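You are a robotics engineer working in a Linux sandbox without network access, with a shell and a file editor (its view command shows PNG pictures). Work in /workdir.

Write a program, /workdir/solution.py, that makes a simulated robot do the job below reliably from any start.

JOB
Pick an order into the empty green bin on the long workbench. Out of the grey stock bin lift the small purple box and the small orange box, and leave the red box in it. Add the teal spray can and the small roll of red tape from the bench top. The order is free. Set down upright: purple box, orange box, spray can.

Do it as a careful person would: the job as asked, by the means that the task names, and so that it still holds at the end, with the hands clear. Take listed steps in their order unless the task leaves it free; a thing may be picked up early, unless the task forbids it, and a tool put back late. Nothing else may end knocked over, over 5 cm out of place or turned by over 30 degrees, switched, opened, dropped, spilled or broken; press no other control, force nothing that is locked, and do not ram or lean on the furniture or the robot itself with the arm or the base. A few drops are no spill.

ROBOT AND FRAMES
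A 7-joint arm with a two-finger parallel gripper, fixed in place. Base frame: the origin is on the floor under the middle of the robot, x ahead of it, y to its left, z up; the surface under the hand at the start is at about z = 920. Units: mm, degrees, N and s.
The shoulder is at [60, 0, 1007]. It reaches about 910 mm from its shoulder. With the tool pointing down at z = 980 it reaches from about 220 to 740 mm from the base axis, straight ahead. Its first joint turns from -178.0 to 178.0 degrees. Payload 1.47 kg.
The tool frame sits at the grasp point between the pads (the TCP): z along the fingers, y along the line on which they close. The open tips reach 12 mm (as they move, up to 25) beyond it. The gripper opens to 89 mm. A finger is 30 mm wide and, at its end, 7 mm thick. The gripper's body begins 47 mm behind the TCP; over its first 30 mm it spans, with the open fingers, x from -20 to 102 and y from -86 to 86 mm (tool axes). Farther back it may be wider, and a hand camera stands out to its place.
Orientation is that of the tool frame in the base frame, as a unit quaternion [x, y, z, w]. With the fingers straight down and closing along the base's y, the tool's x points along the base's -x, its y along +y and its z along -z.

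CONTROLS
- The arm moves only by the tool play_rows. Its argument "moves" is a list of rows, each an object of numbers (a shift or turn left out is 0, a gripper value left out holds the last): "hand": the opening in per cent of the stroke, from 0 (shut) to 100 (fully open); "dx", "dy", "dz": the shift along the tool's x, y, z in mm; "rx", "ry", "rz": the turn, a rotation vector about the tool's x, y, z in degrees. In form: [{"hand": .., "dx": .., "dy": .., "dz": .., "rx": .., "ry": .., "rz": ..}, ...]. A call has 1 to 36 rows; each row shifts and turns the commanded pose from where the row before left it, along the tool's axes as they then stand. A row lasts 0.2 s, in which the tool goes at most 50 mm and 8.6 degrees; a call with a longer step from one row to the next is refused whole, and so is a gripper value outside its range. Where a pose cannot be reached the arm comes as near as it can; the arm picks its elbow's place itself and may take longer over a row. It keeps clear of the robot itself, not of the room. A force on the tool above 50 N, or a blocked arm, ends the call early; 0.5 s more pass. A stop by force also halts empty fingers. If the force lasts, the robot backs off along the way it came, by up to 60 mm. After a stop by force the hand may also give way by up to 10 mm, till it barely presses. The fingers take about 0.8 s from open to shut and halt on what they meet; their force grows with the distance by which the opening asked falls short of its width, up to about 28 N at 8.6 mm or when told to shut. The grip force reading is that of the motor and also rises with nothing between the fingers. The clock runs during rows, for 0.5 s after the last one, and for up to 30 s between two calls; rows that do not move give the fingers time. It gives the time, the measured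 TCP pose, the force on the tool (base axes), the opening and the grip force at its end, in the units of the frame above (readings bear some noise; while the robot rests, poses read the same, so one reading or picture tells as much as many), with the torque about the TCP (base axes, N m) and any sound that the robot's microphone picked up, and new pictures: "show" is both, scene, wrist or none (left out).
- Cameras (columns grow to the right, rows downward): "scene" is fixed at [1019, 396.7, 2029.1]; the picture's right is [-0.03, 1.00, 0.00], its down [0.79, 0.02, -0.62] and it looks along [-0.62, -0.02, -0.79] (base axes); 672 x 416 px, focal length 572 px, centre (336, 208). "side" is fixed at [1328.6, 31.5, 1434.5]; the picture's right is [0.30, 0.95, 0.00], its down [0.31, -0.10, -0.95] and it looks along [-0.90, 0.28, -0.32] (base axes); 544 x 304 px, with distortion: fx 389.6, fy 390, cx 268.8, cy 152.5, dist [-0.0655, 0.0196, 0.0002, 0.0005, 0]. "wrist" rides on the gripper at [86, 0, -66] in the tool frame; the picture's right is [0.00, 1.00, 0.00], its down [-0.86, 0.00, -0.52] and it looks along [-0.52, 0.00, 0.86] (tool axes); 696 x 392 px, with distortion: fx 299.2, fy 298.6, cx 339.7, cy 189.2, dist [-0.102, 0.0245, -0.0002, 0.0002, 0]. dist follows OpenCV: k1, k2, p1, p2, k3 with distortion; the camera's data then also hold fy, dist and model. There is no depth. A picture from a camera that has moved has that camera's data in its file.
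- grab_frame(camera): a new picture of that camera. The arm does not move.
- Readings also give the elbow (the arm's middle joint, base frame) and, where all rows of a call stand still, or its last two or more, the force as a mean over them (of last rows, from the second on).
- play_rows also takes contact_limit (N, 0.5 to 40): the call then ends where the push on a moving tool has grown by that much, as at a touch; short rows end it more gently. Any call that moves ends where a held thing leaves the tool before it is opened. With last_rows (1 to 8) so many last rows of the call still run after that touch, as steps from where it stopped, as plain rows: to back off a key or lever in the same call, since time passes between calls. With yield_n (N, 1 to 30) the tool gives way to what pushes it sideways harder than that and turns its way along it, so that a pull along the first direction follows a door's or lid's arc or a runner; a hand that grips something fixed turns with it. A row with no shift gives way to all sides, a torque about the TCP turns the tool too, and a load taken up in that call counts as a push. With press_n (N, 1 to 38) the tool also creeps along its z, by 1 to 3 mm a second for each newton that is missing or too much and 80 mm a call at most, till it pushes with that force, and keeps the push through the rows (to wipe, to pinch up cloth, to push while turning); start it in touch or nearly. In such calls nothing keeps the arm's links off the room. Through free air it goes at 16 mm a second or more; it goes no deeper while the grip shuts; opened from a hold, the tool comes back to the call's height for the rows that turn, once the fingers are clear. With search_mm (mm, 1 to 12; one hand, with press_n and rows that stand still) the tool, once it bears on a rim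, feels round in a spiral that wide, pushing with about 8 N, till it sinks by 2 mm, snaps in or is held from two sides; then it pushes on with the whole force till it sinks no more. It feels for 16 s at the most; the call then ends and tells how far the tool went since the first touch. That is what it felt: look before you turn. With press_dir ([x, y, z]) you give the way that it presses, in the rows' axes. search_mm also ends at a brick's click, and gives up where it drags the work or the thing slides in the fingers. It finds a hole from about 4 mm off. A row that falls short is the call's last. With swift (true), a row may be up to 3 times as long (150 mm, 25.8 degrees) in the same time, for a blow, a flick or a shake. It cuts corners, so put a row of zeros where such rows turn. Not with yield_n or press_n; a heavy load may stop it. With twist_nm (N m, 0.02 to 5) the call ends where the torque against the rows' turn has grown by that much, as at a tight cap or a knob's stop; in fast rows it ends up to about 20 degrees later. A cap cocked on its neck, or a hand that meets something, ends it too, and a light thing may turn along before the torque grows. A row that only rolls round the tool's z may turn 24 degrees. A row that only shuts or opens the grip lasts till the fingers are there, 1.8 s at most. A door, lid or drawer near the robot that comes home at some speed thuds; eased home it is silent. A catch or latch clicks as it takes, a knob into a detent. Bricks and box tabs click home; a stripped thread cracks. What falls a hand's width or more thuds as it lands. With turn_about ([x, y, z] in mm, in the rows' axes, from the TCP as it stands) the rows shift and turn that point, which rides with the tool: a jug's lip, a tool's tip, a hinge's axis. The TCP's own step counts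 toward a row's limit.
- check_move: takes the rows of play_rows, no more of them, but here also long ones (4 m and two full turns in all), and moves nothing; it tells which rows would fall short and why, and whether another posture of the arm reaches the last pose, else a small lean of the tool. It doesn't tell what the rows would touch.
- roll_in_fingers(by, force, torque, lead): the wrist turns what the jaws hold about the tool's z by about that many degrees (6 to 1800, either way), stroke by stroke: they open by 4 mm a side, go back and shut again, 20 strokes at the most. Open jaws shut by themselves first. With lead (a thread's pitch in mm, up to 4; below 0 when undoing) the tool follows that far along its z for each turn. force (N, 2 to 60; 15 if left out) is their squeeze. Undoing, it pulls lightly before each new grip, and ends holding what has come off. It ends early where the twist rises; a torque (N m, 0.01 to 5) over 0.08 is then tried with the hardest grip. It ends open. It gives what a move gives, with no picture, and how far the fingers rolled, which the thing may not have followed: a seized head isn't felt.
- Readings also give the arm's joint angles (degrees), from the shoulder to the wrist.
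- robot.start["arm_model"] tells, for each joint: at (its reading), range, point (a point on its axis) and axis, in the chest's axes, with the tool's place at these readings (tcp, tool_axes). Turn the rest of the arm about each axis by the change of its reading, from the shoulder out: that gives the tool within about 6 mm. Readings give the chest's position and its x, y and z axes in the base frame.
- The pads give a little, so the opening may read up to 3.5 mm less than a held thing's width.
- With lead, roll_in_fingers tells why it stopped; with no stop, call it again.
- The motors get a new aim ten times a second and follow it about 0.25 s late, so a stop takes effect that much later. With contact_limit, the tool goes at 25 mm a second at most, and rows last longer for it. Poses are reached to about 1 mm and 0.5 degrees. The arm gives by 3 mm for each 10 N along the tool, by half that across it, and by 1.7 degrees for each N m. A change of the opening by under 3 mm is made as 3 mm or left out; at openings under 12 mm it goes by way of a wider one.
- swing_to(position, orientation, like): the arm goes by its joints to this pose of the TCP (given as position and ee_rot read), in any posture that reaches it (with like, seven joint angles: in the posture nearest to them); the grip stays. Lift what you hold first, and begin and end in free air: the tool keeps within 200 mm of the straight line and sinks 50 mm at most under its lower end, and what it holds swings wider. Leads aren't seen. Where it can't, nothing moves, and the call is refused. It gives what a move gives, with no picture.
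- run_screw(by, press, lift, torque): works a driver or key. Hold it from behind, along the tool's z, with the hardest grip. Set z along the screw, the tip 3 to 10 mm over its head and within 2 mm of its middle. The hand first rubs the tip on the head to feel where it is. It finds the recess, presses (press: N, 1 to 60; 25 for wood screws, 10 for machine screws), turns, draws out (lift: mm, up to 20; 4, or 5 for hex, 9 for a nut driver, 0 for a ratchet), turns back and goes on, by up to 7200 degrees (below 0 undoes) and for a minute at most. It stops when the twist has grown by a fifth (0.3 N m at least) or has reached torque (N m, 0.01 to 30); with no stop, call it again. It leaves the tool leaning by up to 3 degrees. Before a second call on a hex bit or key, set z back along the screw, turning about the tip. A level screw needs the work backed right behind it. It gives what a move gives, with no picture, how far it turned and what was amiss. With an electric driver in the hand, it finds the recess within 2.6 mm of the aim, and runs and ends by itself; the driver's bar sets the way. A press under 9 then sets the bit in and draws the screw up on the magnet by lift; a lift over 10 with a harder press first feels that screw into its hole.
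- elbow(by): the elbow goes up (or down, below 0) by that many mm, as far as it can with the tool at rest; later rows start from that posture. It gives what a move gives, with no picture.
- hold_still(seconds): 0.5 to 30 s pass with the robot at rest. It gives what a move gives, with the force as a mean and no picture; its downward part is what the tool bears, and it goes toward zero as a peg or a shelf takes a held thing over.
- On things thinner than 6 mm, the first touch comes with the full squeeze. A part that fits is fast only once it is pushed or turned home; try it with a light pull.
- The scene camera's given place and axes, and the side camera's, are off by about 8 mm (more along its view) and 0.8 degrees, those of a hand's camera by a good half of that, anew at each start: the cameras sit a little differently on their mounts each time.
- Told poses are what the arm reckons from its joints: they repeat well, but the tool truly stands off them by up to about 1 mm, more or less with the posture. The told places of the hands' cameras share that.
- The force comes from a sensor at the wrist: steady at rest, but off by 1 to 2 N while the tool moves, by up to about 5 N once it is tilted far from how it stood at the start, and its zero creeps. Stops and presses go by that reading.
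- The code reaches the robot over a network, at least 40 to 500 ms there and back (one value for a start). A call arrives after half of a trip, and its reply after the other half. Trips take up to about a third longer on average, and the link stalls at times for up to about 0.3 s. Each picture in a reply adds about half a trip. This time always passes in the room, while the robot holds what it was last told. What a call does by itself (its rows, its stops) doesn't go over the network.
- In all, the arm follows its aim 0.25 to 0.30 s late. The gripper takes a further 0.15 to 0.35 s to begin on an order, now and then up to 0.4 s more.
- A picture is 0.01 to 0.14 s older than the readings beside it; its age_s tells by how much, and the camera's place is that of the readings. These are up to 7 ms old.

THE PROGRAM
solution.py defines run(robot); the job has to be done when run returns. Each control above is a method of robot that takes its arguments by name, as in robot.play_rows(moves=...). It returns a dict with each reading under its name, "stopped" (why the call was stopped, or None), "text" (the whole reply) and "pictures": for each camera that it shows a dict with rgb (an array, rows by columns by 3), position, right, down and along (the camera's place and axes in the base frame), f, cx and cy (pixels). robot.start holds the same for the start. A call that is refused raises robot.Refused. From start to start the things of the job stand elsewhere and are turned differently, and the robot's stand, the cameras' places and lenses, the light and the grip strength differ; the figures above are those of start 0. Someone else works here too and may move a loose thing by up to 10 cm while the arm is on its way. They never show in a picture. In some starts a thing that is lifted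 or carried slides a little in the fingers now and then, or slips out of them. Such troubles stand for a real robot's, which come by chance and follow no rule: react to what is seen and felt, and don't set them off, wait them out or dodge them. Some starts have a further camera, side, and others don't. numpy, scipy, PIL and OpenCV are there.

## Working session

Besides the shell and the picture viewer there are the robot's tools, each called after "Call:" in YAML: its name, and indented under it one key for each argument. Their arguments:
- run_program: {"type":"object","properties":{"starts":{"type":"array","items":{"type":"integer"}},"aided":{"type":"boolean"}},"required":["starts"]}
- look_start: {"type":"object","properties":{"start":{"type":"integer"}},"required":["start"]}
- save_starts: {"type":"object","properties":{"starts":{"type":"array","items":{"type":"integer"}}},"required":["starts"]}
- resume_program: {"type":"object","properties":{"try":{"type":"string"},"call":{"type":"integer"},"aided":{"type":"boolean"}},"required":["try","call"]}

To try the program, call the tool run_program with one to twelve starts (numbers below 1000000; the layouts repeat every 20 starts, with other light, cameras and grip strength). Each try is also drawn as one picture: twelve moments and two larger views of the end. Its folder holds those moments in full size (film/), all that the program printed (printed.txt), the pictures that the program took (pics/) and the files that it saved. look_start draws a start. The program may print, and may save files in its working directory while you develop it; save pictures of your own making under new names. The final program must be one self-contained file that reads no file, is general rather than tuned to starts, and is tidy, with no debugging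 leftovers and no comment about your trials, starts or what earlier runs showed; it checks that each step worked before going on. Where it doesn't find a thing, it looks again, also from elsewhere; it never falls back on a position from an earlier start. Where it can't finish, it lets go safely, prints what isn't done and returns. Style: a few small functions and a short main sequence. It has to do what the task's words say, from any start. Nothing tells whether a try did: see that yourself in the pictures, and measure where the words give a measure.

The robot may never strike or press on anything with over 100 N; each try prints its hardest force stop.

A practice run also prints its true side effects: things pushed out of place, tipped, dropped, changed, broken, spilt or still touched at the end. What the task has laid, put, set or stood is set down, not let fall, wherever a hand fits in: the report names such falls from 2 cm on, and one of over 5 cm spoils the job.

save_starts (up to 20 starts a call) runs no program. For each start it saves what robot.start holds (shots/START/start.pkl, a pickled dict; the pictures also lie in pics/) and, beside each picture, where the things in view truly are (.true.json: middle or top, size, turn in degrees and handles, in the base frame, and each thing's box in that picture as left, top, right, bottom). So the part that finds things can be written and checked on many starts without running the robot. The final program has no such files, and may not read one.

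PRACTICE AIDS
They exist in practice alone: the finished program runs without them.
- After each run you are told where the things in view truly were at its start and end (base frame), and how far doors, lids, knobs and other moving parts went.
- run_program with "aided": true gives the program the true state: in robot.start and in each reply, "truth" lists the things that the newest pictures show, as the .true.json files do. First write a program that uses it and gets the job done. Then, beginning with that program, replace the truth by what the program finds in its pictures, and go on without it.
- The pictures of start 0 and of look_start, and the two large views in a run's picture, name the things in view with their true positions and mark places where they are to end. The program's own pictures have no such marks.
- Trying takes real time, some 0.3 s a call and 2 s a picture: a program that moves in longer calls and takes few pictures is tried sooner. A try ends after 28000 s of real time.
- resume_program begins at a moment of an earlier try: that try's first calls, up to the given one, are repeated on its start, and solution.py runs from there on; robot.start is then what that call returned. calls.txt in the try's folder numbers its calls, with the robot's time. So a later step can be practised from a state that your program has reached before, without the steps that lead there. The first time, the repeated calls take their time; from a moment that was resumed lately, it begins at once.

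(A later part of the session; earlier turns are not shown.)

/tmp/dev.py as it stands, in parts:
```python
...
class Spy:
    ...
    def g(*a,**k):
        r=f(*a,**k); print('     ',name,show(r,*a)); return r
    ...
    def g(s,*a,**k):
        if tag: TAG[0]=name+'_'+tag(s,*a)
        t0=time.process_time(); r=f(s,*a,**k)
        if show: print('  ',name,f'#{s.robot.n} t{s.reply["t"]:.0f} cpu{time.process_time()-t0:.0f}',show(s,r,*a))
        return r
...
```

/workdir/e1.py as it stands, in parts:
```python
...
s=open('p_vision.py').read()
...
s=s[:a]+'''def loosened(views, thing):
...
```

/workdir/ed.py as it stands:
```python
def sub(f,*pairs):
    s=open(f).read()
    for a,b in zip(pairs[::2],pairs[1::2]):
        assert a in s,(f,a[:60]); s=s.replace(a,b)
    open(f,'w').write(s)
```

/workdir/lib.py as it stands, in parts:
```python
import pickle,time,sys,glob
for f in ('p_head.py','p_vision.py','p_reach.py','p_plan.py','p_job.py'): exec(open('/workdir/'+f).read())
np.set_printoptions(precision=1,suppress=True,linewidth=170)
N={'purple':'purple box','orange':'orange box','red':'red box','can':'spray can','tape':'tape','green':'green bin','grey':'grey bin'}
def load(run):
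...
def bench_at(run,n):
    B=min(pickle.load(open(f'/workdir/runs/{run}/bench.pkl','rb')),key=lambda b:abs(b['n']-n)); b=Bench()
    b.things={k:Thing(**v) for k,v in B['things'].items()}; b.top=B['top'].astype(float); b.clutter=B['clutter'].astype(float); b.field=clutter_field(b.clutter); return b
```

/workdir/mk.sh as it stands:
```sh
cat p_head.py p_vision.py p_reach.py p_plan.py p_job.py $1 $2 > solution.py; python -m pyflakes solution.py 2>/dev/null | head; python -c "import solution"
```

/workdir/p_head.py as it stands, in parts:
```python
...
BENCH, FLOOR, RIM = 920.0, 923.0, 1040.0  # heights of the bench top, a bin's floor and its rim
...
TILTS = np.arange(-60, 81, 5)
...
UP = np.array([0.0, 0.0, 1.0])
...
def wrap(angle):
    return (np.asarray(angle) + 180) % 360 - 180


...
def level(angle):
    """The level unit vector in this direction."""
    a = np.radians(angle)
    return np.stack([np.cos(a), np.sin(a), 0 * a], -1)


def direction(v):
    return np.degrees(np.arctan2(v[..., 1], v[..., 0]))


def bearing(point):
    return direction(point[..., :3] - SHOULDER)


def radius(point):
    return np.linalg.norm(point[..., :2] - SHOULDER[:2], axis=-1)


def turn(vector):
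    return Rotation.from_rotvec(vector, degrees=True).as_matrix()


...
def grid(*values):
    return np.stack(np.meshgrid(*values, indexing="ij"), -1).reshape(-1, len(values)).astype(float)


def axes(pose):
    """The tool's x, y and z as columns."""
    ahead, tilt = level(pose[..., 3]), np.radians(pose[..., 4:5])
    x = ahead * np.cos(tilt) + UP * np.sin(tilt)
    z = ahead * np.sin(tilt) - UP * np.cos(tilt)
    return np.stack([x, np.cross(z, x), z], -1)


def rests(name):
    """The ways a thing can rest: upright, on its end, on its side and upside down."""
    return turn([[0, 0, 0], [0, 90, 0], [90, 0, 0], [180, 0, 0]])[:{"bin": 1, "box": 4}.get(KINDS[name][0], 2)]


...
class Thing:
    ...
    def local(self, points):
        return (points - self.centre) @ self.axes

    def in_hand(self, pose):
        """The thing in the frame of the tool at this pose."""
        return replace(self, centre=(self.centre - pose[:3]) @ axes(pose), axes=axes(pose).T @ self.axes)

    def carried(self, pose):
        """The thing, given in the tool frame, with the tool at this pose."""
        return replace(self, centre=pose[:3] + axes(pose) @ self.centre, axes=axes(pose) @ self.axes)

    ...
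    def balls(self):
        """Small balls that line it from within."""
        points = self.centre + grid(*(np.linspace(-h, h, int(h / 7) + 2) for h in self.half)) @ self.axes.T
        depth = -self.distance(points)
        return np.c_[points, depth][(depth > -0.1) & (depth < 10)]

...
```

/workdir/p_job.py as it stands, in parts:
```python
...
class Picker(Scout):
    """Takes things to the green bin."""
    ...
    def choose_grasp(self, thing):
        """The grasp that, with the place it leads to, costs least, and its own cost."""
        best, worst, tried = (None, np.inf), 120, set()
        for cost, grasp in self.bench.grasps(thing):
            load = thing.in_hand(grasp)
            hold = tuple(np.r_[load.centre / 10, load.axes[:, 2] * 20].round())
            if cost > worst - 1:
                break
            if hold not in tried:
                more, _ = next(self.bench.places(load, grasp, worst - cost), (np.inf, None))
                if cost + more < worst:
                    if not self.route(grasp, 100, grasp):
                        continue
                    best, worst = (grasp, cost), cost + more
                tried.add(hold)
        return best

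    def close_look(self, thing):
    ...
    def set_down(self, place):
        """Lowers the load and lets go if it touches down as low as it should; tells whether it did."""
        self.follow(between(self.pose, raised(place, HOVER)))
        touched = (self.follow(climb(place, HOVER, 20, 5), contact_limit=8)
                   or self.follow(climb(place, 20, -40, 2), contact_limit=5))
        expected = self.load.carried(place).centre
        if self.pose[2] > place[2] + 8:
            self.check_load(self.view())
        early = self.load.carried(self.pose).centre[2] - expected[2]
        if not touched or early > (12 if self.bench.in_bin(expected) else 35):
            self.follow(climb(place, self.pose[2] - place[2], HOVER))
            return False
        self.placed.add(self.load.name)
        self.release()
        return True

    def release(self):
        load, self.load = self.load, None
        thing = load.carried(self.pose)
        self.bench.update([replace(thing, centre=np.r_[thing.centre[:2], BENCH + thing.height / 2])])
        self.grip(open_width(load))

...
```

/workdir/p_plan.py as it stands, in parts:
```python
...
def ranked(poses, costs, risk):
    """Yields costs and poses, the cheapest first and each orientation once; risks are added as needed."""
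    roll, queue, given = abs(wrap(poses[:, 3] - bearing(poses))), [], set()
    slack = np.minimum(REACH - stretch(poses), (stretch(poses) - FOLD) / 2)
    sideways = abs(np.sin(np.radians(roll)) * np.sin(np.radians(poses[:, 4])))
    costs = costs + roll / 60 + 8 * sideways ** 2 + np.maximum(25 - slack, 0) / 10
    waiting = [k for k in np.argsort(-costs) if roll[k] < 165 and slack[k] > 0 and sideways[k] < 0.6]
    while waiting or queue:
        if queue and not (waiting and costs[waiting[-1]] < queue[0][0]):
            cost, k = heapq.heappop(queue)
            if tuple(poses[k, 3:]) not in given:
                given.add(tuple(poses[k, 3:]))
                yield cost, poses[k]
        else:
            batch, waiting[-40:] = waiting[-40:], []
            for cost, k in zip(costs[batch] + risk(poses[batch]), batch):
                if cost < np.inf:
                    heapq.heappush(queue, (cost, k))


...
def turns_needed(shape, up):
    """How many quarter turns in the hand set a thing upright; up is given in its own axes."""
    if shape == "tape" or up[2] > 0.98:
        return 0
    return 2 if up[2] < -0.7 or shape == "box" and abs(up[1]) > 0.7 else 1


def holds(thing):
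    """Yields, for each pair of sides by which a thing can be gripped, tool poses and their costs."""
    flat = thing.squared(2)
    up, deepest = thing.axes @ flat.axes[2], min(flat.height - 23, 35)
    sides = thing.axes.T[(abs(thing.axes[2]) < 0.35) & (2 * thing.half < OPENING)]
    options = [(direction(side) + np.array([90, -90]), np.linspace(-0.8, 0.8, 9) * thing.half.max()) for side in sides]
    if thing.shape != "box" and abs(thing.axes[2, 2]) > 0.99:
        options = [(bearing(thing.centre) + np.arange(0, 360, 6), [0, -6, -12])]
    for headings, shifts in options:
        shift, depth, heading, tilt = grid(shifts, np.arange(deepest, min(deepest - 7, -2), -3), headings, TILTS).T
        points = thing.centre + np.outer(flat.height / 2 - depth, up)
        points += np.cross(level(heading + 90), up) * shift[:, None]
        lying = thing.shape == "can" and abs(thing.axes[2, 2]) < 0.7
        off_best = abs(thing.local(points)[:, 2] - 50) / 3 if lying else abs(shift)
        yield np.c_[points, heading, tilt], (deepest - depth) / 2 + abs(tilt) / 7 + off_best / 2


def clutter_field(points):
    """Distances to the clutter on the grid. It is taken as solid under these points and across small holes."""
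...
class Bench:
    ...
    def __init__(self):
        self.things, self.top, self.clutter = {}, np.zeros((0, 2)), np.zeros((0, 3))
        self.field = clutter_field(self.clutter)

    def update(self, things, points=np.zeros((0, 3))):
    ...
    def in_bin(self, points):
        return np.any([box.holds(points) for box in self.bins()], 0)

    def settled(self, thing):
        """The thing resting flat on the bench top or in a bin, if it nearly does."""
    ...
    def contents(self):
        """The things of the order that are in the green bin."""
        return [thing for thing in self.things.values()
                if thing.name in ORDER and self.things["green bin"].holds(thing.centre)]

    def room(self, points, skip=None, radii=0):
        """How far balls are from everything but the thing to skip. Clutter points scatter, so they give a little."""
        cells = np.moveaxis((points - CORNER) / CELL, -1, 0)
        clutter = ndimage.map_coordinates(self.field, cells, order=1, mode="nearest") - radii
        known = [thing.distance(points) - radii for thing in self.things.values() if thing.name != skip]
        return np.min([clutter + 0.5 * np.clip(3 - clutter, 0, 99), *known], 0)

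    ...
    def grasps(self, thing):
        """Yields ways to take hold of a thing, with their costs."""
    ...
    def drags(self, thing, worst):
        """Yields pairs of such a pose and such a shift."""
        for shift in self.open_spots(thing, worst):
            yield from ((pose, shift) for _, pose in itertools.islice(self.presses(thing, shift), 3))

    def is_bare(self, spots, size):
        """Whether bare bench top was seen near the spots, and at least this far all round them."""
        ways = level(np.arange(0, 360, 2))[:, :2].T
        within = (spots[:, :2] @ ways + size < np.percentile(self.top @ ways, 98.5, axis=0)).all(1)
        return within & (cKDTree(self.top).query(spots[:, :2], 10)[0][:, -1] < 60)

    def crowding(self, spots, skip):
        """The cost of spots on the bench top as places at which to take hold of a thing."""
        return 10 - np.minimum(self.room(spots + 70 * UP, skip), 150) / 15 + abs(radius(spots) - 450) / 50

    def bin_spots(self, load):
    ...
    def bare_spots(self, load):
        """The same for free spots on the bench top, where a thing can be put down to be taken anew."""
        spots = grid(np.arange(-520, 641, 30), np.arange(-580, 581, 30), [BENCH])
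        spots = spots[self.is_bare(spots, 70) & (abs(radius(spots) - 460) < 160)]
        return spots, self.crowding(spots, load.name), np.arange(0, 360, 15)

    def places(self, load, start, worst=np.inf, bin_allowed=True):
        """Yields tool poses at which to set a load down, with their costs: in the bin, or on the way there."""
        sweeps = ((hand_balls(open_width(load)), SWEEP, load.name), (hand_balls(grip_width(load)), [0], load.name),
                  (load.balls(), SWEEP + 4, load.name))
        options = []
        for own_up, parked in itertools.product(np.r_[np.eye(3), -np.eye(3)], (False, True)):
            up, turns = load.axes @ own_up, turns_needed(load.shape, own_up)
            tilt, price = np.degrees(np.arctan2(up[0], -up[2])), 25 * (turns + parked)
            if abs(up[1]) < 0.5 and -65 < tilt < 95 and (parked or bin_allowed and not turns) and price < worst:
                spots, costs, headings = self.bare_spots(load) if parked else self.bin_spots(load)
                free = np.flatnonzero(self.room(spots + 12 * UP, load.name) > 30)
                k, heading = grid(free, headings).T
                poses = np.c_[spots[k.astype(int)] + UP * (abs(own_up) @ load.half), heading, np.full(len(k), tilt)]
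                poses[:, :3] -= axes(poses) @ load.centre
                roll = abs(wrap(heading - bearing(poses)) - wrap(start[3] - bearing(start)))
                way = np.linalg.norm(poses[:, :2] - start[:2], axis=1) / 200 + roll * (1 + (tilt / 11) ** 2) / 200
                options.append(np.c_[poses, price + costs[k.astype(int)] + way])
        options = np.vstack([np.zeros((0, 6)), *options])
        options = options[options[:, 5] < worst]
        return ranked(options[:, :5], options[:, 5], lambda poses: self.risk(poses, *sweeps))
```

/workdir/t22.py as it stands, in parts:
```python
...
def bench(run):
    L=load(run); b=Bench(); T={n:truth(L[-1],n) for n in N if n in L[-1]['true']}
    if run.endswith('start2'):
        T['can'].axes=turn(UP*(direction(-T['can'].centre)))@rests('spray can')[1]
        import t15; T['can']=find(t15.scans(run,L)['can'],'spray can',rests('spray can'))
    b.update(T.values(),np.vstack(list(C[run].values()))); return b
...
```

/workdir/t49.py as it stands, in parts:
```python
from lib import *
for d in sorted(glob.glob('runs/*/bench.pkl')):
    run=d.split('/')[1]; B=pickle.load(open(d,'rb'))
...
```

```bash
cd /workdir; export OMP_NUM_THREADS=1
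python - <<'E'
from ed import sub
sub('p_plan.py','''    sideways = abs(np.sin(np.radians(roll)) * np.sin(np.radians(poses[:, 4])))
    costs = costs + roll / 60 + 8 * sideways ** 2 + np.maximum(25 - slack, 0) / 10
    waiting = [k for k in np.argsort(-costs) if roll[k] < 165 and slack[k] > 0 and sideways[k] < 0.6]
''','''    outward, sideways, _ = level(roll).T * np.sin(np.radians(poses[:, 4]))
    costs = costs + roll / 60 + 8 * sideways ** 2 + np.maximum(25 - slack, 0) / 10 + np.maximum(-30 - poses[:, 4], 0)
    possible = (roll < 165) & (slack > 0) & (abs(sideways) < 0.6) & (outward > -0.55)
    waiting = [k for k in np.argsort(-costs) if possible[k]]
''','''        lying = thing.shape == "can" and abs(thing.axes[2, 2]) < 0.7
        off_best = abs(thing.local(points)[:, 2] - 50) / 3 if lying else abs(shift)
        yield np.c_[points, heading, tilt], (deepest - depth) / 2 + abs(tilt) / 7 + off_best / 2
''','''        yield np.c_[points, heading, tilt], (deepest - depth) / 2 + abs(tilt) / 7 + abs(shift) / 2
''','''        return 10 - np.minimum(self.room(spots + 70 * UP, skip), 150) / 15 + abs(radius(spots) - 450) / 50
''','''        hemmed_in = 10 - np.minimum(self.room(spots + 70 * UP, skip), 150) / 15
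        return hemmed_in + abs(radius(spots) - 450) / 50 + 4 * ~self.is_bare(spots, 120)
''','''        spots = grid(np.arange(-520, 641, 30), np.arange(-580, 581, 30), [BENCH])
        spots = spots[self.is_bare(spots, 70) & (abs(radius(spots) - 460) < 160)]
''','''        spots = grid(np.arange(-580, 731, 30), np.arange(-670, 671, 30), [BENCH])
        spots = spots[self.is_bare(spots, 70) & (abs(radius(spots) - 490) < 190)]
''','''        options = []
        for own_up''','''        options, lever = [], np.linalg.norm((axes(start) @ load.centre)[:2])
        for own_up''','''            tilt, price = np.degrees(np.arctan2(up[0], -up[2])), 25 * (turns + parked)
''','''            tilt = np.degrees(np.arctan2(up[0], -up[2]))
            price = 25 * (turns + parked) + lever * abs(tilt - start[4]) / 90  # held off its middle, it may swing
''','''                options.append(np.c_[poses''','''                if turns == 1:  # it is easiest to stand up with its top away from the robot
                    way += abs(wrap(direction(axes(poses) @ load.axes[:, 2]) - bearing(poses))) / 4
                options.append(np.c_[poses''')
E
cat > t63.py <<'E'
from lib import *
part=int(sys.argv[1]); name=sys.argv[2]; count=int(sys.argv[3])
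runs=[f.split('/')[1] for f in sorted(glob.glob('runs/*/bench.pkl'))]
print(len(runs)); rng=np.random.default_rng(part); seen=set()
def choose(b,thing):
    best,worst,tried=(None,np.inf,None),120,set()
    for cost,grasp in b.grasps(thing):
        load=thing.in_hand(grasp); hold=tuple(np.r_[load.centre/10,load.axes[:,2]*20].round())
        if cost>worst-1: break
        if hold not in tried:
            more,place=next(b.places(load,grasp,worst-cost),(np.inf,None))
            if cost+more<worst: best,worst=(grasp,cost,place),cost+more
            tried.add(hold)
    return best
for run in runs[::-1]:
    lay=int(run.split('start')[1])%20
    B=pickle.load(open(f'runs/{run}/bench.pkl','rb'))
    if lay in seen or len(B)<4: continue
    seen.add(lay)
    if len(seen)%2!=part: continue
    for rep in range(count):
        b=bench_at(run,B[3 if name=='spray can' else 1]['n']); t0=b.things[name]; g=b.things['green bin']
        for _ in range(300):
            f=rng.uniform(0,1); c=t0.centre*f+g.centre*(1-f)+rng.normal(size=3)*90
            rest=rests(name)[rng.integers(1,len(rests(name)))]
            t=Thing(name,np.r_[c[:2],BENCH+abs(rest[2])@t0.half],turn(UP*rng.uniform(0,360))@rest,1); t=b.settled(t); bl=t.balls()
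            if b.room(bl[:,:3],name,bl[:,3]).min()>2 and (b.is_bare(t.centre[None],20)[0] or b.in_bin(t.centre)): break
        else: continue
        b.update([t]); t=b.things[name]; log=f'{run} {t.centre[:2].round()} bin{int(b.in_bin(t.centre))} top{wrap(direction(t.axes[:,2])-bearing(t.centre)):.0f} up{t.axes[2].round()}:'; T=time.time(); ok=False
        for step in range(7):
            t=b.things[name]
            if g.holds(t.centre) and not turns_needed(t.shape,t.axes[2]): ok=True; break
            grasp,cost,place=choose(b,t)
            if cost>30 and t.height<100 and (d:=next(b.drags(t,cost-10),None)):
                log+=f' drag{np.linalg.norm(d[1]):.0f}'; b.update([replace(t,centre=t.centre+d[1])]); continue
            if grasp is None: log+=' NOGRASP'; break
            load=t.in_hand(grasp); b.update([load.carried(place)]); ro=lambda p:wrap(p[3]-bearing(p))
            log+=f' [c{cost:.0f} lever{np.linalg.norm((t.centre-grasp[:3])[:2]):.0f} t{grasp[4]:.0f}/{ro(grasp):.0f}>t{place[4]:.0f}/{ro(place):.0f} r{radius(place):.0f}]'
        print('OK ' if ok else 'BAD',log,f'{time.time()-T:.0f}s',flush=True)
E
timeout 560 python t63.py 0 "spray can" 4 > v/a0.txt & timeout 560 python t63.py 1 "spray can" 4 > v/a1.txt; wait; cat v/a0.txt v/a1.txt | cut -c1-260
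```

```text
32
OK  035_start230 [310. 495.] bin0 top44 up[1. 0. 0.]: [c3 lever0 t0/44>t90/37 r596] [c2 lever0 t0/0>t0/-1 r420] 3s
OK  035_start230 [495. 486.] bin0 top132 up[ 1.  0. -0.]: [c29 lever0 t50/-48>t-40/-57 r390] 6s
OK  035_start230 [327. 479.] bin0 top-158 up[ 1. -0.  0.]: [c5 lever0 t0/-158>t0/0 r578] [c4 lever0 t-10/0>t80/-3 r635] [c4 lever0 t5/0>t5/-1 r420] 9s
OK  035_start230 [541. 417.] bin0 top-73 up[ 1. -0.  0.]: [c26 lever0 t-10/-73>t80/-19 r601] [c4 lever0 t5/0>t5/-1 r420] 4s
OK  030_start207 [637. 422.] bin0 top-14 up[ 1. -0.  0.]: [c4 lever0 t10/-14>t10/0 r665] [c6 lever0 t0/0>t90/-31 r606] [c2 lever0 t0/0>t0/21 r481] 5s
OK  030_start207 [649. 428.] bin0 top134 up[1. 0. 0.]: [c25 lever0 t-30/134>t60/38 r468] 4s
OK  030_start207 [538. 505.] bin0 top-20 up[ 1. -0.  0.]: [c4 lever0 t10/-20>t10/0 r665] [c6 lever0 t0/0>t90/-31 r606] [c2 lever0 t0/0>t0/21 r481] 7s
OK  030_start207 [471. 527.] bin0 top131 up[1. 0. 0.]: [c25 lever0 t-30/131>t60/38 r468] 6s
OK  027_start34 [619. 328.] bin0 top-114 up[ 1. -0. -0.]: [c26 lever0 t-30/-114>t60/-43 r436] 6s
OK  027_start34 [398. 481.] bin0 top152 up[1. 0. 0.]: [c19 lever20 t10/153>t10/-3 r450] [c4 lever0 t-10/-2>t80/1 r502] [c2 lever0 t0/0>t0/7 r405] 6s
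OK  027_start34 [670. 256.] bin0 top-158 up[ 1. -0.  0.]: [c27 lever0 t50/22>t-40/-32 r463] 4s
OK  027_start34 [590. 356.] bin0 top127 up[ 1. -0.  0.]: [c25 lever0 t45/-53>t-45/-51 r413] 4s
32
OK  039_start256 [536. 319.] bin0 top78 up[1. 0. 0.]: [c23 lever20 t-25/76>t65/41 r440] 3s
OK  039_start256 [471. 437.] bin0 top-61 up[ 1. -0.  0.]: [c14 lever0 t-20/-61>t70/-25 r465] 4s
OK  039_start256 [553. 326.] bin0 top-94 up[1. 0. 0.]: [c6 lever0 t10/-94>t10/1 r500] [c4 lever0 t-10/1>t80/4 r534] [c2 lever0 t0/0>t0/-5 r445] 7s
OK  039_start256 [566. 336.] bin0 top61 up[ 1. -0.  0.]: [c5 lever0 t-10/61>t80/34 r533] [c2 lever0 t0/0>t0/-5 r445] 4s
BAD 031_start201 [466. 370.] bin1 top-99 up[1. 0. 0.]: NOGRASP 6s
OK  031_start201 [680. 365.] bin0 top-43 up[ 1. -0.  0.]: [c7 lever0 t20/-43>t20/-8 r672] [c5 lever0 t0/-8>t90/34 r623] [c3 lever0 t5/0>t5/0 r561] 6s
OK  031_start201 [651. 350.] bin0 top108 up[ 1. -0.  0.]: drag30 [c24 lever20 t25/-68>t25/159 r543] [c20 lever0 t-25/-20>t65/-14 r555] 9s
OK  031_start201 [594. 433.] bin0 top-106 up[1. 0. 0.]: drag190 [c16 lever0 t-10/-90>t80/-23 r538] [c2 lever0 t0/0>t0/15 r561] 9s
OK  030_start203 [367. 635.] bin0 top-3 up[ 1. -0.  0.]: [c7 lever0 t10/-3>t10/2 r483] [c18 lever0 t-25/2>t65/12 r529] 5s
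OK  030_start203 [447. 575.] bin0 top-59 up[ 1. -0. -0.]: [c8 lever0 t20/-59>t20/2 r483] [c18 lever0 t-25/2>t65/12 r529] 6s
OK  030_start203 [502. 532.] bin0 top131 up[ 1. -0. -0.]: [c13 lever0 t30/-49>t-60/-157 r542] 3s
OK  030_start203 [170. 386.] bin0 top11 up[1. 0. 0.]: [c17 lever20 t15/12>t15/2 r463] [c18 lever0 t-25/2>t65/12 r529] 6s
OK  027_start33 [624. 487.] bin0 top172 up[ 1. -0.  0.]: drag150 [c26 lever0 t50/-11>t-40/-61 r503] 6s
OK  027_start33 [474. 342.] bin0 top-109 up[ 1.  0. -0.]: [c29 lever0 t-30/-109>t60/-25 r456] 7s
OK  027_start33 [360. 371.] bin0 top-132 up[1. 0. 0.]: drag10 [c25 lever0 t-30/-133>t60/-38 r454] 16s
OK  027_start33 [476. 312.] bin0 top159 up[1. 0. 0.]: [c5 lever0 t0/159>t0/0 r580] [c4 lever0 t-10/-0>t80/0 r582] [c2 lever0 t0/0>t0/6 r472] 9s
OK  022_start46 [509. 411.] bin0 top-58 up[1. 0. 0.]: [c9 lever0 t-15/-58>t75/-34 r578] [c2 lever0 t0/0>t0/2 r408] 6s
OK  022_start46 [468. 428.] bin0 top177 up[ 1. -0.  0.]: [c2 lever0 t0/-3>t0/163 r601] [c9 lever0 t-15/-17>t75/-23 r624] [c3 lever0 t5/0>t5/2 r408] 8s
OK  022_start46 [596. 326.] bin0 top54 up[1. 0. 0.]: [c4 lever0 t-5/54>t85/31 r592] [c2 lever0 t0/0>t0/2 r408] 4s
OK  022_start46 [662. 386.] bin0 top-120 up[1. 0. 0.]: [c26 lever0 t-30/-120>t60/-44 r395] 3s
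OK  022_start31 [400. 433.] bin0 top52 up[1. 0. 0.]: [c19 lever0 t-25/52>t65/41 r406] 3s
OK  022_start31 [484. 522.] bin0 top-104 up[1. 0. 0.]: [c26 lever0 t-30/-104>t60/-44 r411] 3s
OK  022_start31 [504. 387.] bin0 top-27 up[ 1.  0. -0.]: [c4 lever0 t-5/-27>t85/-27 r595] [c2 lever0 t0/0>t0/1 r428] 3s
OK  022_start31 [584. 368.] bin0 top-49 up[1. 0. 0.]: [c3 lever0 t0/-49>t90/-36 r606] [c3 lever0 t0/0>t0/1 r428] 3s
BAD 022_start28 [772. 251.] bin0 top106 up[1. 0. 0.]: NOGRASP 0s
OK  022_start28 [677. 378.] bin0 top-134 up[ 1. -0.  0.]: drag20 drag20 drag20 [c29 lever0 t50/50>t-40/122 r621] 15s
BAD 022_start28 [684. 451.] bin0 top109 up[1. 0. 0.]: NOGRASP 0s
OK  022_start28 [511. 193.] bin0 top-23 up[1. 0. 0.]: [c20 lever20 t-20/-23>t70/-12 r638] 3s
OK  022_start24 [460. 451.] bin0 top102 up[ 1. -0.  0.]: drag150 [c5 lever0 t5/87>t5/1 r454] [c4 lever0 t-10/1>t80/-2 r532] [c2 lever0 t0/0>t-0/1 r387] 10s
OK  022_start24 [595. 438.] bin0 top46 up[ 1. -0.  0.]: [c5 lever0 t10/46>t10/1 r454] [c4 lever0 t-10/1>t80/-2 r532] [c2 lever0 t0/0>t0/1 r387] 6s
OK  022_start24 [264. 443.] bin0 top-157 up[ 1. -0.  0.]: [c5 lever0 t0/-157>t0/4 r433] [c4 lever0 t-10/4>t80/-2 r532] [c2 lever0 t0/0>t0/1 r387] 8s
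OK  022_start24 [505. 438.] bin0 top90 up[ 1. -0.  0.]: drag180 [c5 lever0 t-10/74>t80/35 r478] [c2 lever0 t0/0>t0/1 r387] 8s
OK  021_start39 [661. 441.] bin0 top115 up[ 1. -0.  0.]: [c23 lever0 t40/-65>t-50/-142 r468] 1s
OK  021_start39 [558. 437.] bin0 top32 up[1. 0. 0.]: [c26 lever40 t10/31>t10/1 r510] [c18 lever0 t-25/1>t65/23 r464] 5s
OK  021_start39 [583. 411.] bin0 top-114 up[ 1. -0.  0.]: [c21 lever0 t-25/-114>t65/23 r464] 5s
OK  021_start39 [586. 607.] bin0 top138 up[ 1. -0. -0.]: drag130 [c19 lever0 t-20/131>t70/37 r470] 2sTraceback (most recent call last):
  File "/workdir/t63.py", line 22, in <module>
    b=bench_at(run,B[3 if name=='spray can' else 1]['n']); t0=b.things[name]; g=b.things['green bin']
                                                              ~~~~~~~~^^^^^^
KeyError: 'spray can'
```

```bash
cd /workdir; export OMP_NUM_THREADS=1
python - <<'E'
from ed import sub
sub('p_job.py','''        """The grasp that, with the place it leads to, costs least, and its own cost."""
        best, worst, tried = (None, np.inf), 120, set()
''','''        """The grasp that, with the place it leads to, costs least, and the cost of the easiest grasp."""
        best, easiest, worst, tried = None, np.inf, 120, set()
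''','''                    best, worst = (grasp, cost), cost + more
                tried.add(hold)
        return best
''','''                    best, easiest, worst = grasp, min(easiest, cost), cost + more
                tried.add(hold)
        return best, easiest
''')
sub('t63.py','best,worst=(grasp,cost,place),cost+more','best,worst=(grasp,min(best[1],cost),place),cost+more','    if lay in seen or len(B)<4: continue',"    if lay in seen or len(B)<4 or name not in B[3]['things']: continue")
E
cat > d_exp6.py <<'E'

# dev only: tape and boxes were set down before
_isdone=Picker.is_done
def _is_done(s,name):
    if name!='spray can': s.placed.add(name)
    return _isdone(s,name)
Picker.is_done=_is_done
E
sed -n '182,188p;436,441p' runs/038_start256/calls.txt | tr '\n' '|'; sh mk.sh d_exp6.py d_spy.py; cat rep.sh
```

```text
182 321.9 s check_move|183 324.4 s play_rows|184 326.3 s play_rows|185 326.6 s check_move|186 328.3 s play_rows|187 330.9 s play_rows|188 332.1 s play_rows|436 763.1 s check_move|437 766.5 s play_rows|438 766.7 s grab_frame|439 767.1 s check_move|440 768.3 s play_rows|441 770.0 s play_rows|for d in runs/$1*; do echo "== $d"; grep -h "TEXT\|check (\|elbow\|!! moved\|^[a-zA-Z]\|set_down.*False\|drop [1-9][0-9]\|drop [4-9]\|drop -[4-9]\|drag\|let_go\|scan.*False" $d/out.txt | grep -v "^cpu\|out of reach, approached as far as the arm can: row 1 \[" | sed 's/the commanded pose is now the measured one//; s/array//' | cut -c1-${2:-190}; done
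```

Call:
resume_program:
  try: "038_start256"
  call: 189
  aided: true

```text
start 256: the program ran to its end; ended at 643 s after 193 calls; force stops 0; side effects: none; picture: runs/041_start256/film.png
truly, at the start (base frame, mm): rivets box middle [134.0, 460.0, 965.0], turned -135.0 degrees; green parts bin top [389.0, 219.0, 923.0], turned -135.0 degrees; wall anchors box middle [35.0, 559.0, 965.0], turned -135.0 degrees; starting fluid spray can middle [530.0, 354.0, 1020.0], turned 55.0 degrees; electrical tape roll middle [152.0, 235.0, 929.0], turned 45.0 degrees; parts bin middle [389.0, 219.0, 980.0], turned -135.0 degrees; duct tape roll middle [387.0, 670.0, 1211.0], turned -45.0 degrees; parts bin middle [113.0, 537.0, 980.0], turned -135.0 degrees; roofing nails box middle [148.0, 573.0, 965.0], turned -135.0 degrees; friction tape roll middle [420.0, 703.0, 1211.0], turned -45.0 degrees
truly, at the end (base frame, mm): rivets box middle [314.0, 244.0, 965.0], turned -135.0 degrees; green parts bin top [389.0, 219.0, 923.0], turned -135.0 degrees; wall anchors box middle [414.0, 146.0, 965.0], turned -135.0 degrees; starting fluid spray can middle [424.0, 254.0, 1023.0], turned 106.0 degrees; electrical tape roll middle [373.0, 205.0, 932.0], turned 13.0 degrees; parts bin middle [389.0, 219.0, 980.0], turned -135.0 degrees
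truly, parts that move: first caster wheel turns from 0 (shut) to 360 (open) degrees: -0 at the start, -0 to -0 on the way, -0 at the end; second caster wheel turns from 0 (shut) to 360 (open) degrees: 0 at the start, 0 to 0 on the way, 0 at the end
spray can: it slipped out of the hand
```

Call:
resume_program:
  try: "038_start256"
  call: 442
  aided: true

```text
start 256: the program ran to its end; ended at 1106 s after 199 calls; force stops 0; side effects: none; picture: runs/042_start256/film.png
truly, at the start (base frame, mm): rivets box middle [134.0, 460.0, 965.0], turned -135.0 degrees; green parts bin top [389.0, 219.0, 923.0], turned -135.0 degrees; wall anchors box middle [35.0, 559.0, 965.0], turned -135.0 degrees; starting fluid spray can middle [530.0, 354.0, 1020.0], turned 55.0 degrees; electrical tape roll middle [152.0, 235.0, 929.0], turned 45.0 degrees; parts bin middle [389.0, 219.0, 980.0], turned -135.0 degrees; duct tape roll middle [387.0, 670.0, 1211.0], turned -45.0 degrees; parts bin middle [113.0, 537.0, 980.0], turned -135.0 degrees; roofing nails box middle [148.0, 573.0, 965.0], turned -135.0 degrees; friction tape roll middle [420.0, 703.0, 1211.0], turned -45.0 degrees
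truly, at the end (base frame, mm): rivets box middle [299.0, 262.0, 965.0], turned -137.0 degrees; green parts bin top [371.0, 239.0, 923.0], turned -137.0 degrees; wall anchors box middle [397.0, 162.0, 965.0], turned -137.0 degrees; starting fluid spray can middle [408.0, 274.0, 1023.0], turned 162.0 degrees; electrical tape roll middle [357.0, 222.0, 932.0], turned 11.0 degrees; parts bin middle [371.0, 239.0, 980.0], turned -137.0 degrees
truly, parts that move: first caster wheel turns from 0 (shut) to 360 (open) degrees: -0 at the start, -0 to -0 on the way, -0 at the end; second caster wheel turns from 0 (shut) to 360 (open) degrees: 0 at the start, 0 to 0 on the way, 0 at the end
spray can: it slipped out of the hand
spray can: it slipped out of the hand
```

```bash
cd /workdir; sh mk.sh; for r in runs/041* runs/042*; do echo $r; grep -v "track\|recognise\|scan \|   check " $r/out.txt | cut -c1-220; done
```

```text
runs/041_start256
   survey #15 t352 cpu1 [ 1.4  4.  -7.1  0.1 -0.1 -0.1]
   choose_grasp #65 t430 cpu1 spray can [631.4 410.  951.   44.3  15. ] r703 roll9 cost 15.9 depth 35
   check_load #77 t453 cpu0 drop 0 [20.2  0.   3.8] can s0.52 up[1.0, -0.0, -0.0] err [-2.6  0.8 -2.3] tilt 90
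   pick #77 t453 cpu0 w 63.6 F [-0.3, 0.4, -3.9] joints [18.4, 37.5, 25.2, 70.6, -15.0, 60.2, -1.6]
   carry from z976 at z1201 to z1111 rows [12, 14, 5]
   check_load #82 t463 cpu0 drop 0.0 [20.2  0.   3.8] can s0.52 up[1.0, 0.0, 0.0] err [-1.2  1.1 -6.5] tilt 93
   set_down #87 t476 cpu0 True [539.5 -10.  951.4   0.   15. ] r480 roll1 dz 3.9 uv [ 57.2 268.5]
   choose_grasp #95 t484 cpu2 spray can [562.4 -10.3 951.   -1.  -10. ] r502 roll0 cost 2.3 depth 35
   check_load #107 t508 cpu0 drop 4.0 [0.3 0.  1.5] can s0.61 up[1.0, 0.0, 0.0] err [0.5 1.  2.9] tilt 90
   pick #107 t508 cpu0 w 63.6 F [-0.3, -0.4, -3.6] joints [-6.1, 14.3, 5.8, 96.0, -1.4, 79.8, 1.0]
   carry from z976 at z1176 to z1180 rows [10, 14, 1]
   check_load #112 t517 cpu0 drop 6.0 [-6.3 -0.  -1.4] can s0.61 up[0.0, -0.0, 1.0] err [-5.5  1.6  0.2]
   set_down #117 t530 cpu0 True [ 592.5  -40.  1026.     0.    79.9] r534 roll4 dz 1.5 uv [ 40.8 327.1]
   choose_grasp #123 t538 cpu1 spray can [ 591.8  -39.7 1085.    -4.3    0. ] r533 roll0 cost 2.4 depth 35
   check_load #135 t558 cpu0 drop 2.0 [-0.3  0.  66.2] can s0.54 up[0.0, -0.0, 1.0] err [1.5 0.9 2. ]
   pick #135 t558 cpu0 w 64.8 F [-0.6, -0.3, -4.1] joints [-17.1, 13.4, 15.7, 77.3, -3.7, 90.0, 2.4]
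   carry from z1109 at z1259 to z1249 rows [8, 11, 1]
   !! moved can (array([ 592.,  -39., 1045.]), 75.0, 0) -> [ 591.  -41. 1020.] 71.0 0 t 561.0 tcp [593.7, -39.9, 1191.7]
   TEXT call 137 t 561.0 stopped in row 5: the held thing left the tool; the commanded pose is now the measured one [593.7, -39.9, 1191.7] F [-0.5, -0.3, -0.4] M [0.05, -0.07, -0.01] w 10.4
   let_go #138 t563 cpu0 [ 593.7  -39.9 1191.8   -4.1   -0. ]
spray can: it slipped out of the hand
   choose_grasp #152 t577 cpu1 spray can [ 590.9  -41.2 1085.    -4.4    0. ] r532 roll0 cost 2.4 depth 35
   check_load #164 t602 cpu0 drop 4.0 [-0.1  0.  68.7] can s0.55 up[-0.0, 0.0, 1.0] err [1.8 0.7 3.2]
   pick #164 t602 cpu0 w 63.6 F [-0.5, 0.0, -4.2] joints [-17.3, 13.0, 15.7, 77.9, -3.5, 89.6, 2.3]
   carry from z1110 at z1260 to z1252 rows [8, 11, 1]
   check_load #169 t610 cpu0 drop 0.0 [-0.1 -0.  64.7] can s0.55 up[-0.0, -0.0, 1.0] err [ 1.7  1.4 -1.1]
   set_down #174 t624 cpu0 True [ 425.4  254.3 1087.7   30.2    0. ] r445 roll-5 dz 0.8 uv [-48.1   0. ]
cpu 46
runs/042_start256
   survey #14 t796 cpu1 [ 1.4  4.2 -7.4  0.  -0.2 -0.2]
   choose_grasp #65 t875 cpu3 spray can [566.7 -84.3 951.   10.4  -5. ] r514 roll20 cost 2.6 depth 35
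   check_load #77 t900 cpu0 drop 0.0 [ 0.7 -0.  -1.9] can s0.65 up[1.0, 0.0, 0.0] err [-1.3  1.1 -1.7] tilt 90
   pick #77 t900 cpu0 w 63.6 F [-1.5, -0.1, -4.0] joints [-14.7, 11.6, 6.6, 100.3, -3.2, 72.9, -17.8]
   carry from z976 at z1176 to z1179 rows [11, 14, 1]
   check_load #82 t908 cpu0 drop 0.0 [ 0.7 -0.  -1.9] can s0.65 up[0.0, 0.0, 1.0] err [-1.9  1.7 -0.8]
   set_down #87 t922 cpu0 True [ 561.7  -39.5 1019.1   15.    85. ] r503 roll20 dz -1.5 uv [ 52.1 334.2]
   choose_grasp #93 t931 cpu1 spray can [ 561.6  -38.1 1085.    -4.3    0. ] r503 roll0 cost 2.4 depth 35
   check_load #105 t951 cpu0 drop 0.0 [ 1.1  0.  64.2] can s0.50 up[0.0, 0.0, 1.0] err [ 0.8  0.5 -0.3]
   pick #105 t951 cpu0 w 65.6 F [-1.3, 0.3, -4.4] joints [-29.3, 6.9, 27.3, 86.2, -3.0, 88.1, 1.9]
   carry from z1108 at z1258 to z1247 rows [8, 12, 1]
   TEXT call 108 t 956.8 heard: thud|stopped in row 6: the held thing left the tool; the commanded pose is now the measured one [508.7, 117.0, 1258.6] F [-1.2, 0.1, -0.6] M [-0.01, -0.18, 0.0] w 0.0
   let_go #109 t959 cpu0 [ 508.9  116.7 1258.5   16.9   -0.5]
spray can: it slipped out of the hand
   choose_grasp #126 t971 cpu4 spray can [577.6 -90.5 984.  -71.9 -30. ] r525 roll-62 cost 3.3 depth 2
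   TEXT call 137 t 1005.4 stopped in row 5: the held thing left the tool; the commanded pose is now the measured one [577.8, -85.8, 1008.8] F [-1.4, 0.4, -1.3] M [0.06, -0.17, -0.1] w 51.6
   !! moved can (array([581., -91., 953.]), 18.0, 90) -> [588. -89. 952.] 18.0 90 t 1007.5 tcp [577.9, -86.0, 1008.9]
   let_go #138 t1008 cpu0 [ 577.9  -86.  1008.9  -71.9  -30. ]
spray can: it slipped out of the hand
   choose_grasp #156 t1025 cpu4 spray can [587.4 -87.7 984.  -72.3 -30. ] r535 roll-63 cost 3.3 depth 2
   check_load #168 t1058 cpu0 drop 0 [15.5 -0.  26.3] can s0.63 up[1.0, -0.0, -0.0] err [-3.8  0.6  0.1] tilt 90
   pick #168 t1058 cpu0 w 63.6 F [-1.3, 0.2, -4.7] joints [-33.3, 27.3, 18.3, 76.8, 16.7, 94.3, 55.2]
   carry from z1008 at z1208 to z1183 rows [11, 18, 2]
   elbow 171 [-160.5  115.1  -52.7] [ 376.6  273.7 1207.5   -2.    59.6] [6.2, -48.9, 36.5, 133.9, -17.4, 43.2, 54.0]
   TEXT call 172 t 1067.9 out of reach, approached as far as the arm can: row 1 [377.2, 273.7, 1208.4] F [0.3, 0.8, -4.7] M [-0.05, -0.08, -0.13] w 63.6
   check_load #174 t1069 cpu0 drop 0 [15.5  0.  26.3] can s0.63 up[-0.0, -0.0, 1.0] err [-3.1  0.4  0.8] tilt 1
   set_down #179 t1085 cpu0 True [ 377.   274.5 1022.8   -2.1   59.7] r419 roll-43 dz -3.7 uv [-26.4 -21.6]
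cpu 59
```

```bash
cd /workdir; export OMP_NUM_THREADS=1
python - <<'E'
from ed import sub
sub('p_plan.py','''    up, deepest = thing.axes @ flat.axes[2], min(flat.height - 23, 35)
''','''    up, deepest = thing.axes @ flat.axes[2], min(flat.height - 23, 35)
    lying_round = thing.shape != "box" and abs(thing.axes[2, 2]) < 0.7
    depths = np.arange(deepest, 22 if lying_round else min(deepest - 7, -2), -3)
''','grid(shifts, np.arange(deepest, min(deepest - 7, -2), -3), headings, TILTS).T','grid(shifts, depths, headings, TILTS).T',
'''        self.field = clutter_field(self.clutter)
''','''        self.field, self.parked = clutter_field(self.clutter), set()
''',
'''            price = 25 * (turns + parked) + lever * abs(tilt - start[4]) / 90  # held off its middle, it may swing
''','''            price = 25 * (turns + parked)
            if abs(tilt - start[4]) > 45:  # a turn is safest over the bench top, with the load held at its middle
                price += 30 * (not parked) + 1.5 * lever
            elif parked and load.name in self.parked:
                price += 25
''')
sub('p_job.py','None, np.inf, 120, set()','None, np.inf, 150, set()',
'''        self.placed.add(self.load.name)
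        self.release()
''','''        (self.placed if self.bench.in_bin(expected) else self.bench.parked).add(self.load.name)
        self.release()
''')
sub('t63.py',"(None,np.inf,None),120","(None,np.inf,None),150","b.update([load.carried(place)]);","b.update([load.carried(place)]); b.parked.add(name);")
E
timeout 570 python t63.py 0 "spray can" 3 > v/a0.txt & timeout 570 python t63.py 1 "spray can" 3 > v/a1.txt; wait; cat v/a0.txt v/a1.txt | sed 's/ up\[[^]]*\]//; s/lever/L/g; s/_start//' | cut -c1-200
```

```text
34
OK  035230 [310. 495.] bin0 top44: [c3 L0 t0/44>t90/37 r596] [c2 L0 t0/0>t0/-1 r420] 2s
OK  035230 [495. 486.] bin0 top132: [c6 L0 t-10/132>t-10/0 r578] [c2 L0 t-10/0>t80/-3 r635] [c4 L0 t5/0>t5/-1 r420] 4s
OK  035230 [327. 479.] bin0 top-158: [c3 L0 t0/-158>t0/0 r578] [c2 L0 t-10/0>t80/-3 r635] [c4 L0 t5/0>t5/-1 r420] 4s
OK  030207 [539. 529.] bin0 top151: [c5 L0 t-10/151>t-10/6 r472] [c2 L0 t-10/6>t80/7 r597] [c2 L0 t0/0>t-0/6 r481] 4s
OK  030207 [614. 418.] bin0 top-69: [c6 L0 t10/-69>t10/0 r665] [c3 L0 t0/0>t90/-31 r606] [c2 L0 t0/0>t0/6 r481] 3s
OK  030207 [637. 422.] bin0 top-14: [c4 L0 t10/-14>t10/0 r665] [c3 L0 t0/0>t90/-31 r606] [c2 L0 t0/0>t0/21 r481] 3s
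OK  02734 [634. 270.] bin0 top34: [c3 L0 t0/34>t90/31 r502] [c2 L0 t0/0>t0/-8 r405] 2s
OK  02734 [619. 328.] bin0 top-114: [c3 L0 t0/-114>t0/-2 r470] [c2 L0 t-10/-2>t80/1 r502] [c2 L0 t0/0>t0/7 r405] 4s
OK  02734 [398. 481.] bin0 top152: [c19 L20 t10/153>t10/-3 r450] [c2 L0 t-10/-2>t80/1 r502] [c2 L0 t0/0>t0/7 r405] 3s
OK  02246 [678. 481.] bin0 top2: [c17 L20 t20/2>t20/2 r581] [c2 L0 t-5/2>t85/19 r563] [c2 L0 t0/0>t-0/2 r408] 3s
OK  02246 [640. 346.] bin0 top52: [c4 L0 t0/52>t90/31 r592] [c2 L0 t0/0>t0/2 r408] 2s
OK  02246 [509. 326.] bin0 top97: [c4 L0 t-10/97>t80/31 r592] [c2 L0 t0/0>t-0/2 r408] 3s
OK  02231 [482. 491.] bin0 top180: [c2 L0 t0/-0>t0/164 r537] [c3 L0 t-5/-16>t85/-16 r539] [c2 L0 t0/0>t0/1 r428] 3s
OK  02231 [568. 337.] bin0 top-169: [c2 L0 t0/11>t0/164 r537] [c3 L0 t-5/-16>t85/-16 r539] [c2 L0 t0/0>t0/1 r428] 4s
OK  02231 [342. 399.] bin0 top166: [c3 L0 t-5/-14>t-5/164 r537] [c3 L0 t-5/-16>t85/-16 r539] [c2 L0 t0/0>t0/1 r428] 3s
OK  02228 [300. 309.] bin0 top115: [c3 L0 t0/115>t0/-1 r519] [c2 L0 t-10/-1>t80/-1 r521] [c2 L0 t10/0>t10/3 r639] 5s
BAD 02228 [672. 379.] bin0 top-152: NOGRASP 1s
BAD 02228 [522. 448.] bin1 top-82: NOGRASP 2s
OK  02224 [510. 429.] bin0 top-114: [c5 L0 t5/-114>t5/1 r454] [c2 L0 t-10/1>t80/-2 r532] [c2 L0 t0/0>t0/1 r387] 3s
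OK  02224 [378. 620.] bin0 top-38: [c5 L0 t10/-38>t10/1 r454] [c2 L0 t-10/1>t80/-2 r532] [c2 L0 t0/0>t-0/1 r387] 3s
OK  02224 [509. 486.] bin0 top-15: [c3 L0 t5/-15>t5/1 r454] [c2 L0 t-10/1>t80/-2 r532] [c2 L0 t0/0>t0/1 r387] 3s
OK  02139 [644. 374.] bin0 top64: [c6 L0 t5/64>t5/-5 r500] [c2 L0 t-10/-5>t80/-5 r502] [c2 L0 t0/0>t0/7 r478] 3s
BAD 02139 [660. 406.] bin0 top-97: NOGRASP 0s
OK  02139 [568. 442.] bin0 top-88: drag70 [c21 L0 t35/-82>t35/-5 r500] [c2 L0 t-10/-5>t80/-5 r502] [c2 L0 t0/0>t-0/-8 r478] 4s
34
OK  042256 [584. -73.] bin0 top117: [c3 L0 t0/117>t0/1 r470] [c2 L0 t-10/1>t80/7 r537] [c2 L0 t0/0>t0/-10 r442] 5s
OK  042256 [512. -35.] bin0 top-6: [c2 L0 t-10/-6>t80/-7 r537] [c2 L0 t0/0>t-0/5 r442] 2s
OK  042256 [ 629. -107.] bin0 top33: [c3 L0 t0/33>t90/34 r503] [c2 L0 t0/0>t-0/5 r442] 2s
OK  031201 [605. 417.] bin0 top-98: drag170 drag10 drag20 [c13 L0 t20/-81>t20/-8 r672] [c3 L0 t0/-8>t90/34 r623] [c3 L0 t5/0>t5/0 r565] 7s
OK  031201 [619. 425.] bin0 top57: [c20 L20 t25/56>t25/2 r503] [c2 L0 t-10/2>t80/3 r543] [c2 L0 t0/0>t0/0 r561] 3s
BAD 031201 [466. 370.] bin1 top-99: NOGRASP 2s
BAD 030203 [659. 494.] bin0 top-109: NOGRASP 0s
OK  030203 [233. 516.] bin0 top-29: drag140 [c3 L0 t-5/-38>t85/-23 r538] [c2 L0 t0/0>t-0/-2 r538] 4s
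BAD 030203 [379. 649.] bin0 top-84: NOGRASP 0s
OK  02733 [548. 355.] bin0 top103: [c4 L0 t0/103>t0/0 r580] [c2 L0 t-10/0>t80/0 r582] [c2 L0 t0/0>t0/6 r472] 4s
OK  02733 [463. 427.] bin0 top-176: [c2 L0 t0/4>t0/163 r559] [c3 L0 t-5/-17>t85/-17 r561] [c2 L0 t0/0>t0/6 r472] 3s
OK  02733 [573. 301.] bin0 top-97: [c4 L0 t-10/-97>t80/-34 r541] [c2 L0 t0/0>t0/6 r472] 3s
OK  02232 [467. 534.] bin0 top-56: [c4 L0 t-5/-56>t85/-26 r533] [c2 L0 t0/0>t-0/3 r487] 2s
OK  02232 [458. 455.] bin0 top93: drag100 [c9 L0 t20/-96>t20/-156 r502] [c3 L0 t-5/24>t85/24 r504] [c2 L0 t0/0>t0/3 r487] 3s
OK  02232 [519. 486.] bin0 top135: [c3 L0 t0/135>t0/-2 r530] [c2 L0 t-10/-2>t80/-2 r532] [c2 L0 t0/0>t0/3 r487] 3s
BAD 02229 [380. 230.] bin1 top98: NOGRASP 2s
OK  02229 [634. 270.] bin0 top-113: [c3 L0 t0/-113>t0/1 r500] [c2 L0 t-10/1>t80/4 r534] [c2 L0 t0/0>t0/1 r408] 4s
OK  02229 [644. 293.] bin0 top-58: [c6 L0 t-10/-58>t80/4 r534] [c2 L0 t0/0>t0/1 r408] 2s
OK  02225 [ 625. -278.] bin0 top95: [c4 L0 t-10/95>t80/16 r532] [c2 L0 t0/0>t0/-7 r450] 3s
OK  02225 [613.  44.] bin0 top15: [c3 L0 t-10/15>t80/13 r532] [c2 L0 t0/0>t0/-7 r450] 2s
OK  02225 [436.  26.] bin0 top153: [c3 L0 t0/153>t0/1 r500] [c2 L0 t-10/1>t80/1 r532] [c2 L0 t0/0>t0/-7 r450] 4s
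OK  02220 [479. 436.] bin0 top57: [c3 L0 t-5/57>t85/34 r572] [c2 L0 t0/0>t0/-5 r445] 2s
BAD 02220 [534. 548.] bin0 top-102: NOGRASP 0s
OK  02220 [491. 465.] bin0 top-33: [c3 L0 t-10/-33>t80/-5 r564] [c2 L0 t0/0>t-0/-5 r445] 3s
OK  02122 [616. 313.] bin0 top16: [c3 L0 t0/16>t90/31 r584] [c2 L0 t0/0>t0/-7 r432] 2s
OK  02122 [441. 374.] bin0 top37: [c3 L0 t0/37>t90/37 r596] [c2 L0 t0/0>t0/-7 r432] 2s
OK  02122 [414. 470.] bin0 top-57: [c3 L0 t-5/-57>t85/-37 r522] [c2 L0 t0/0>t0/-7 r432] 2s
```

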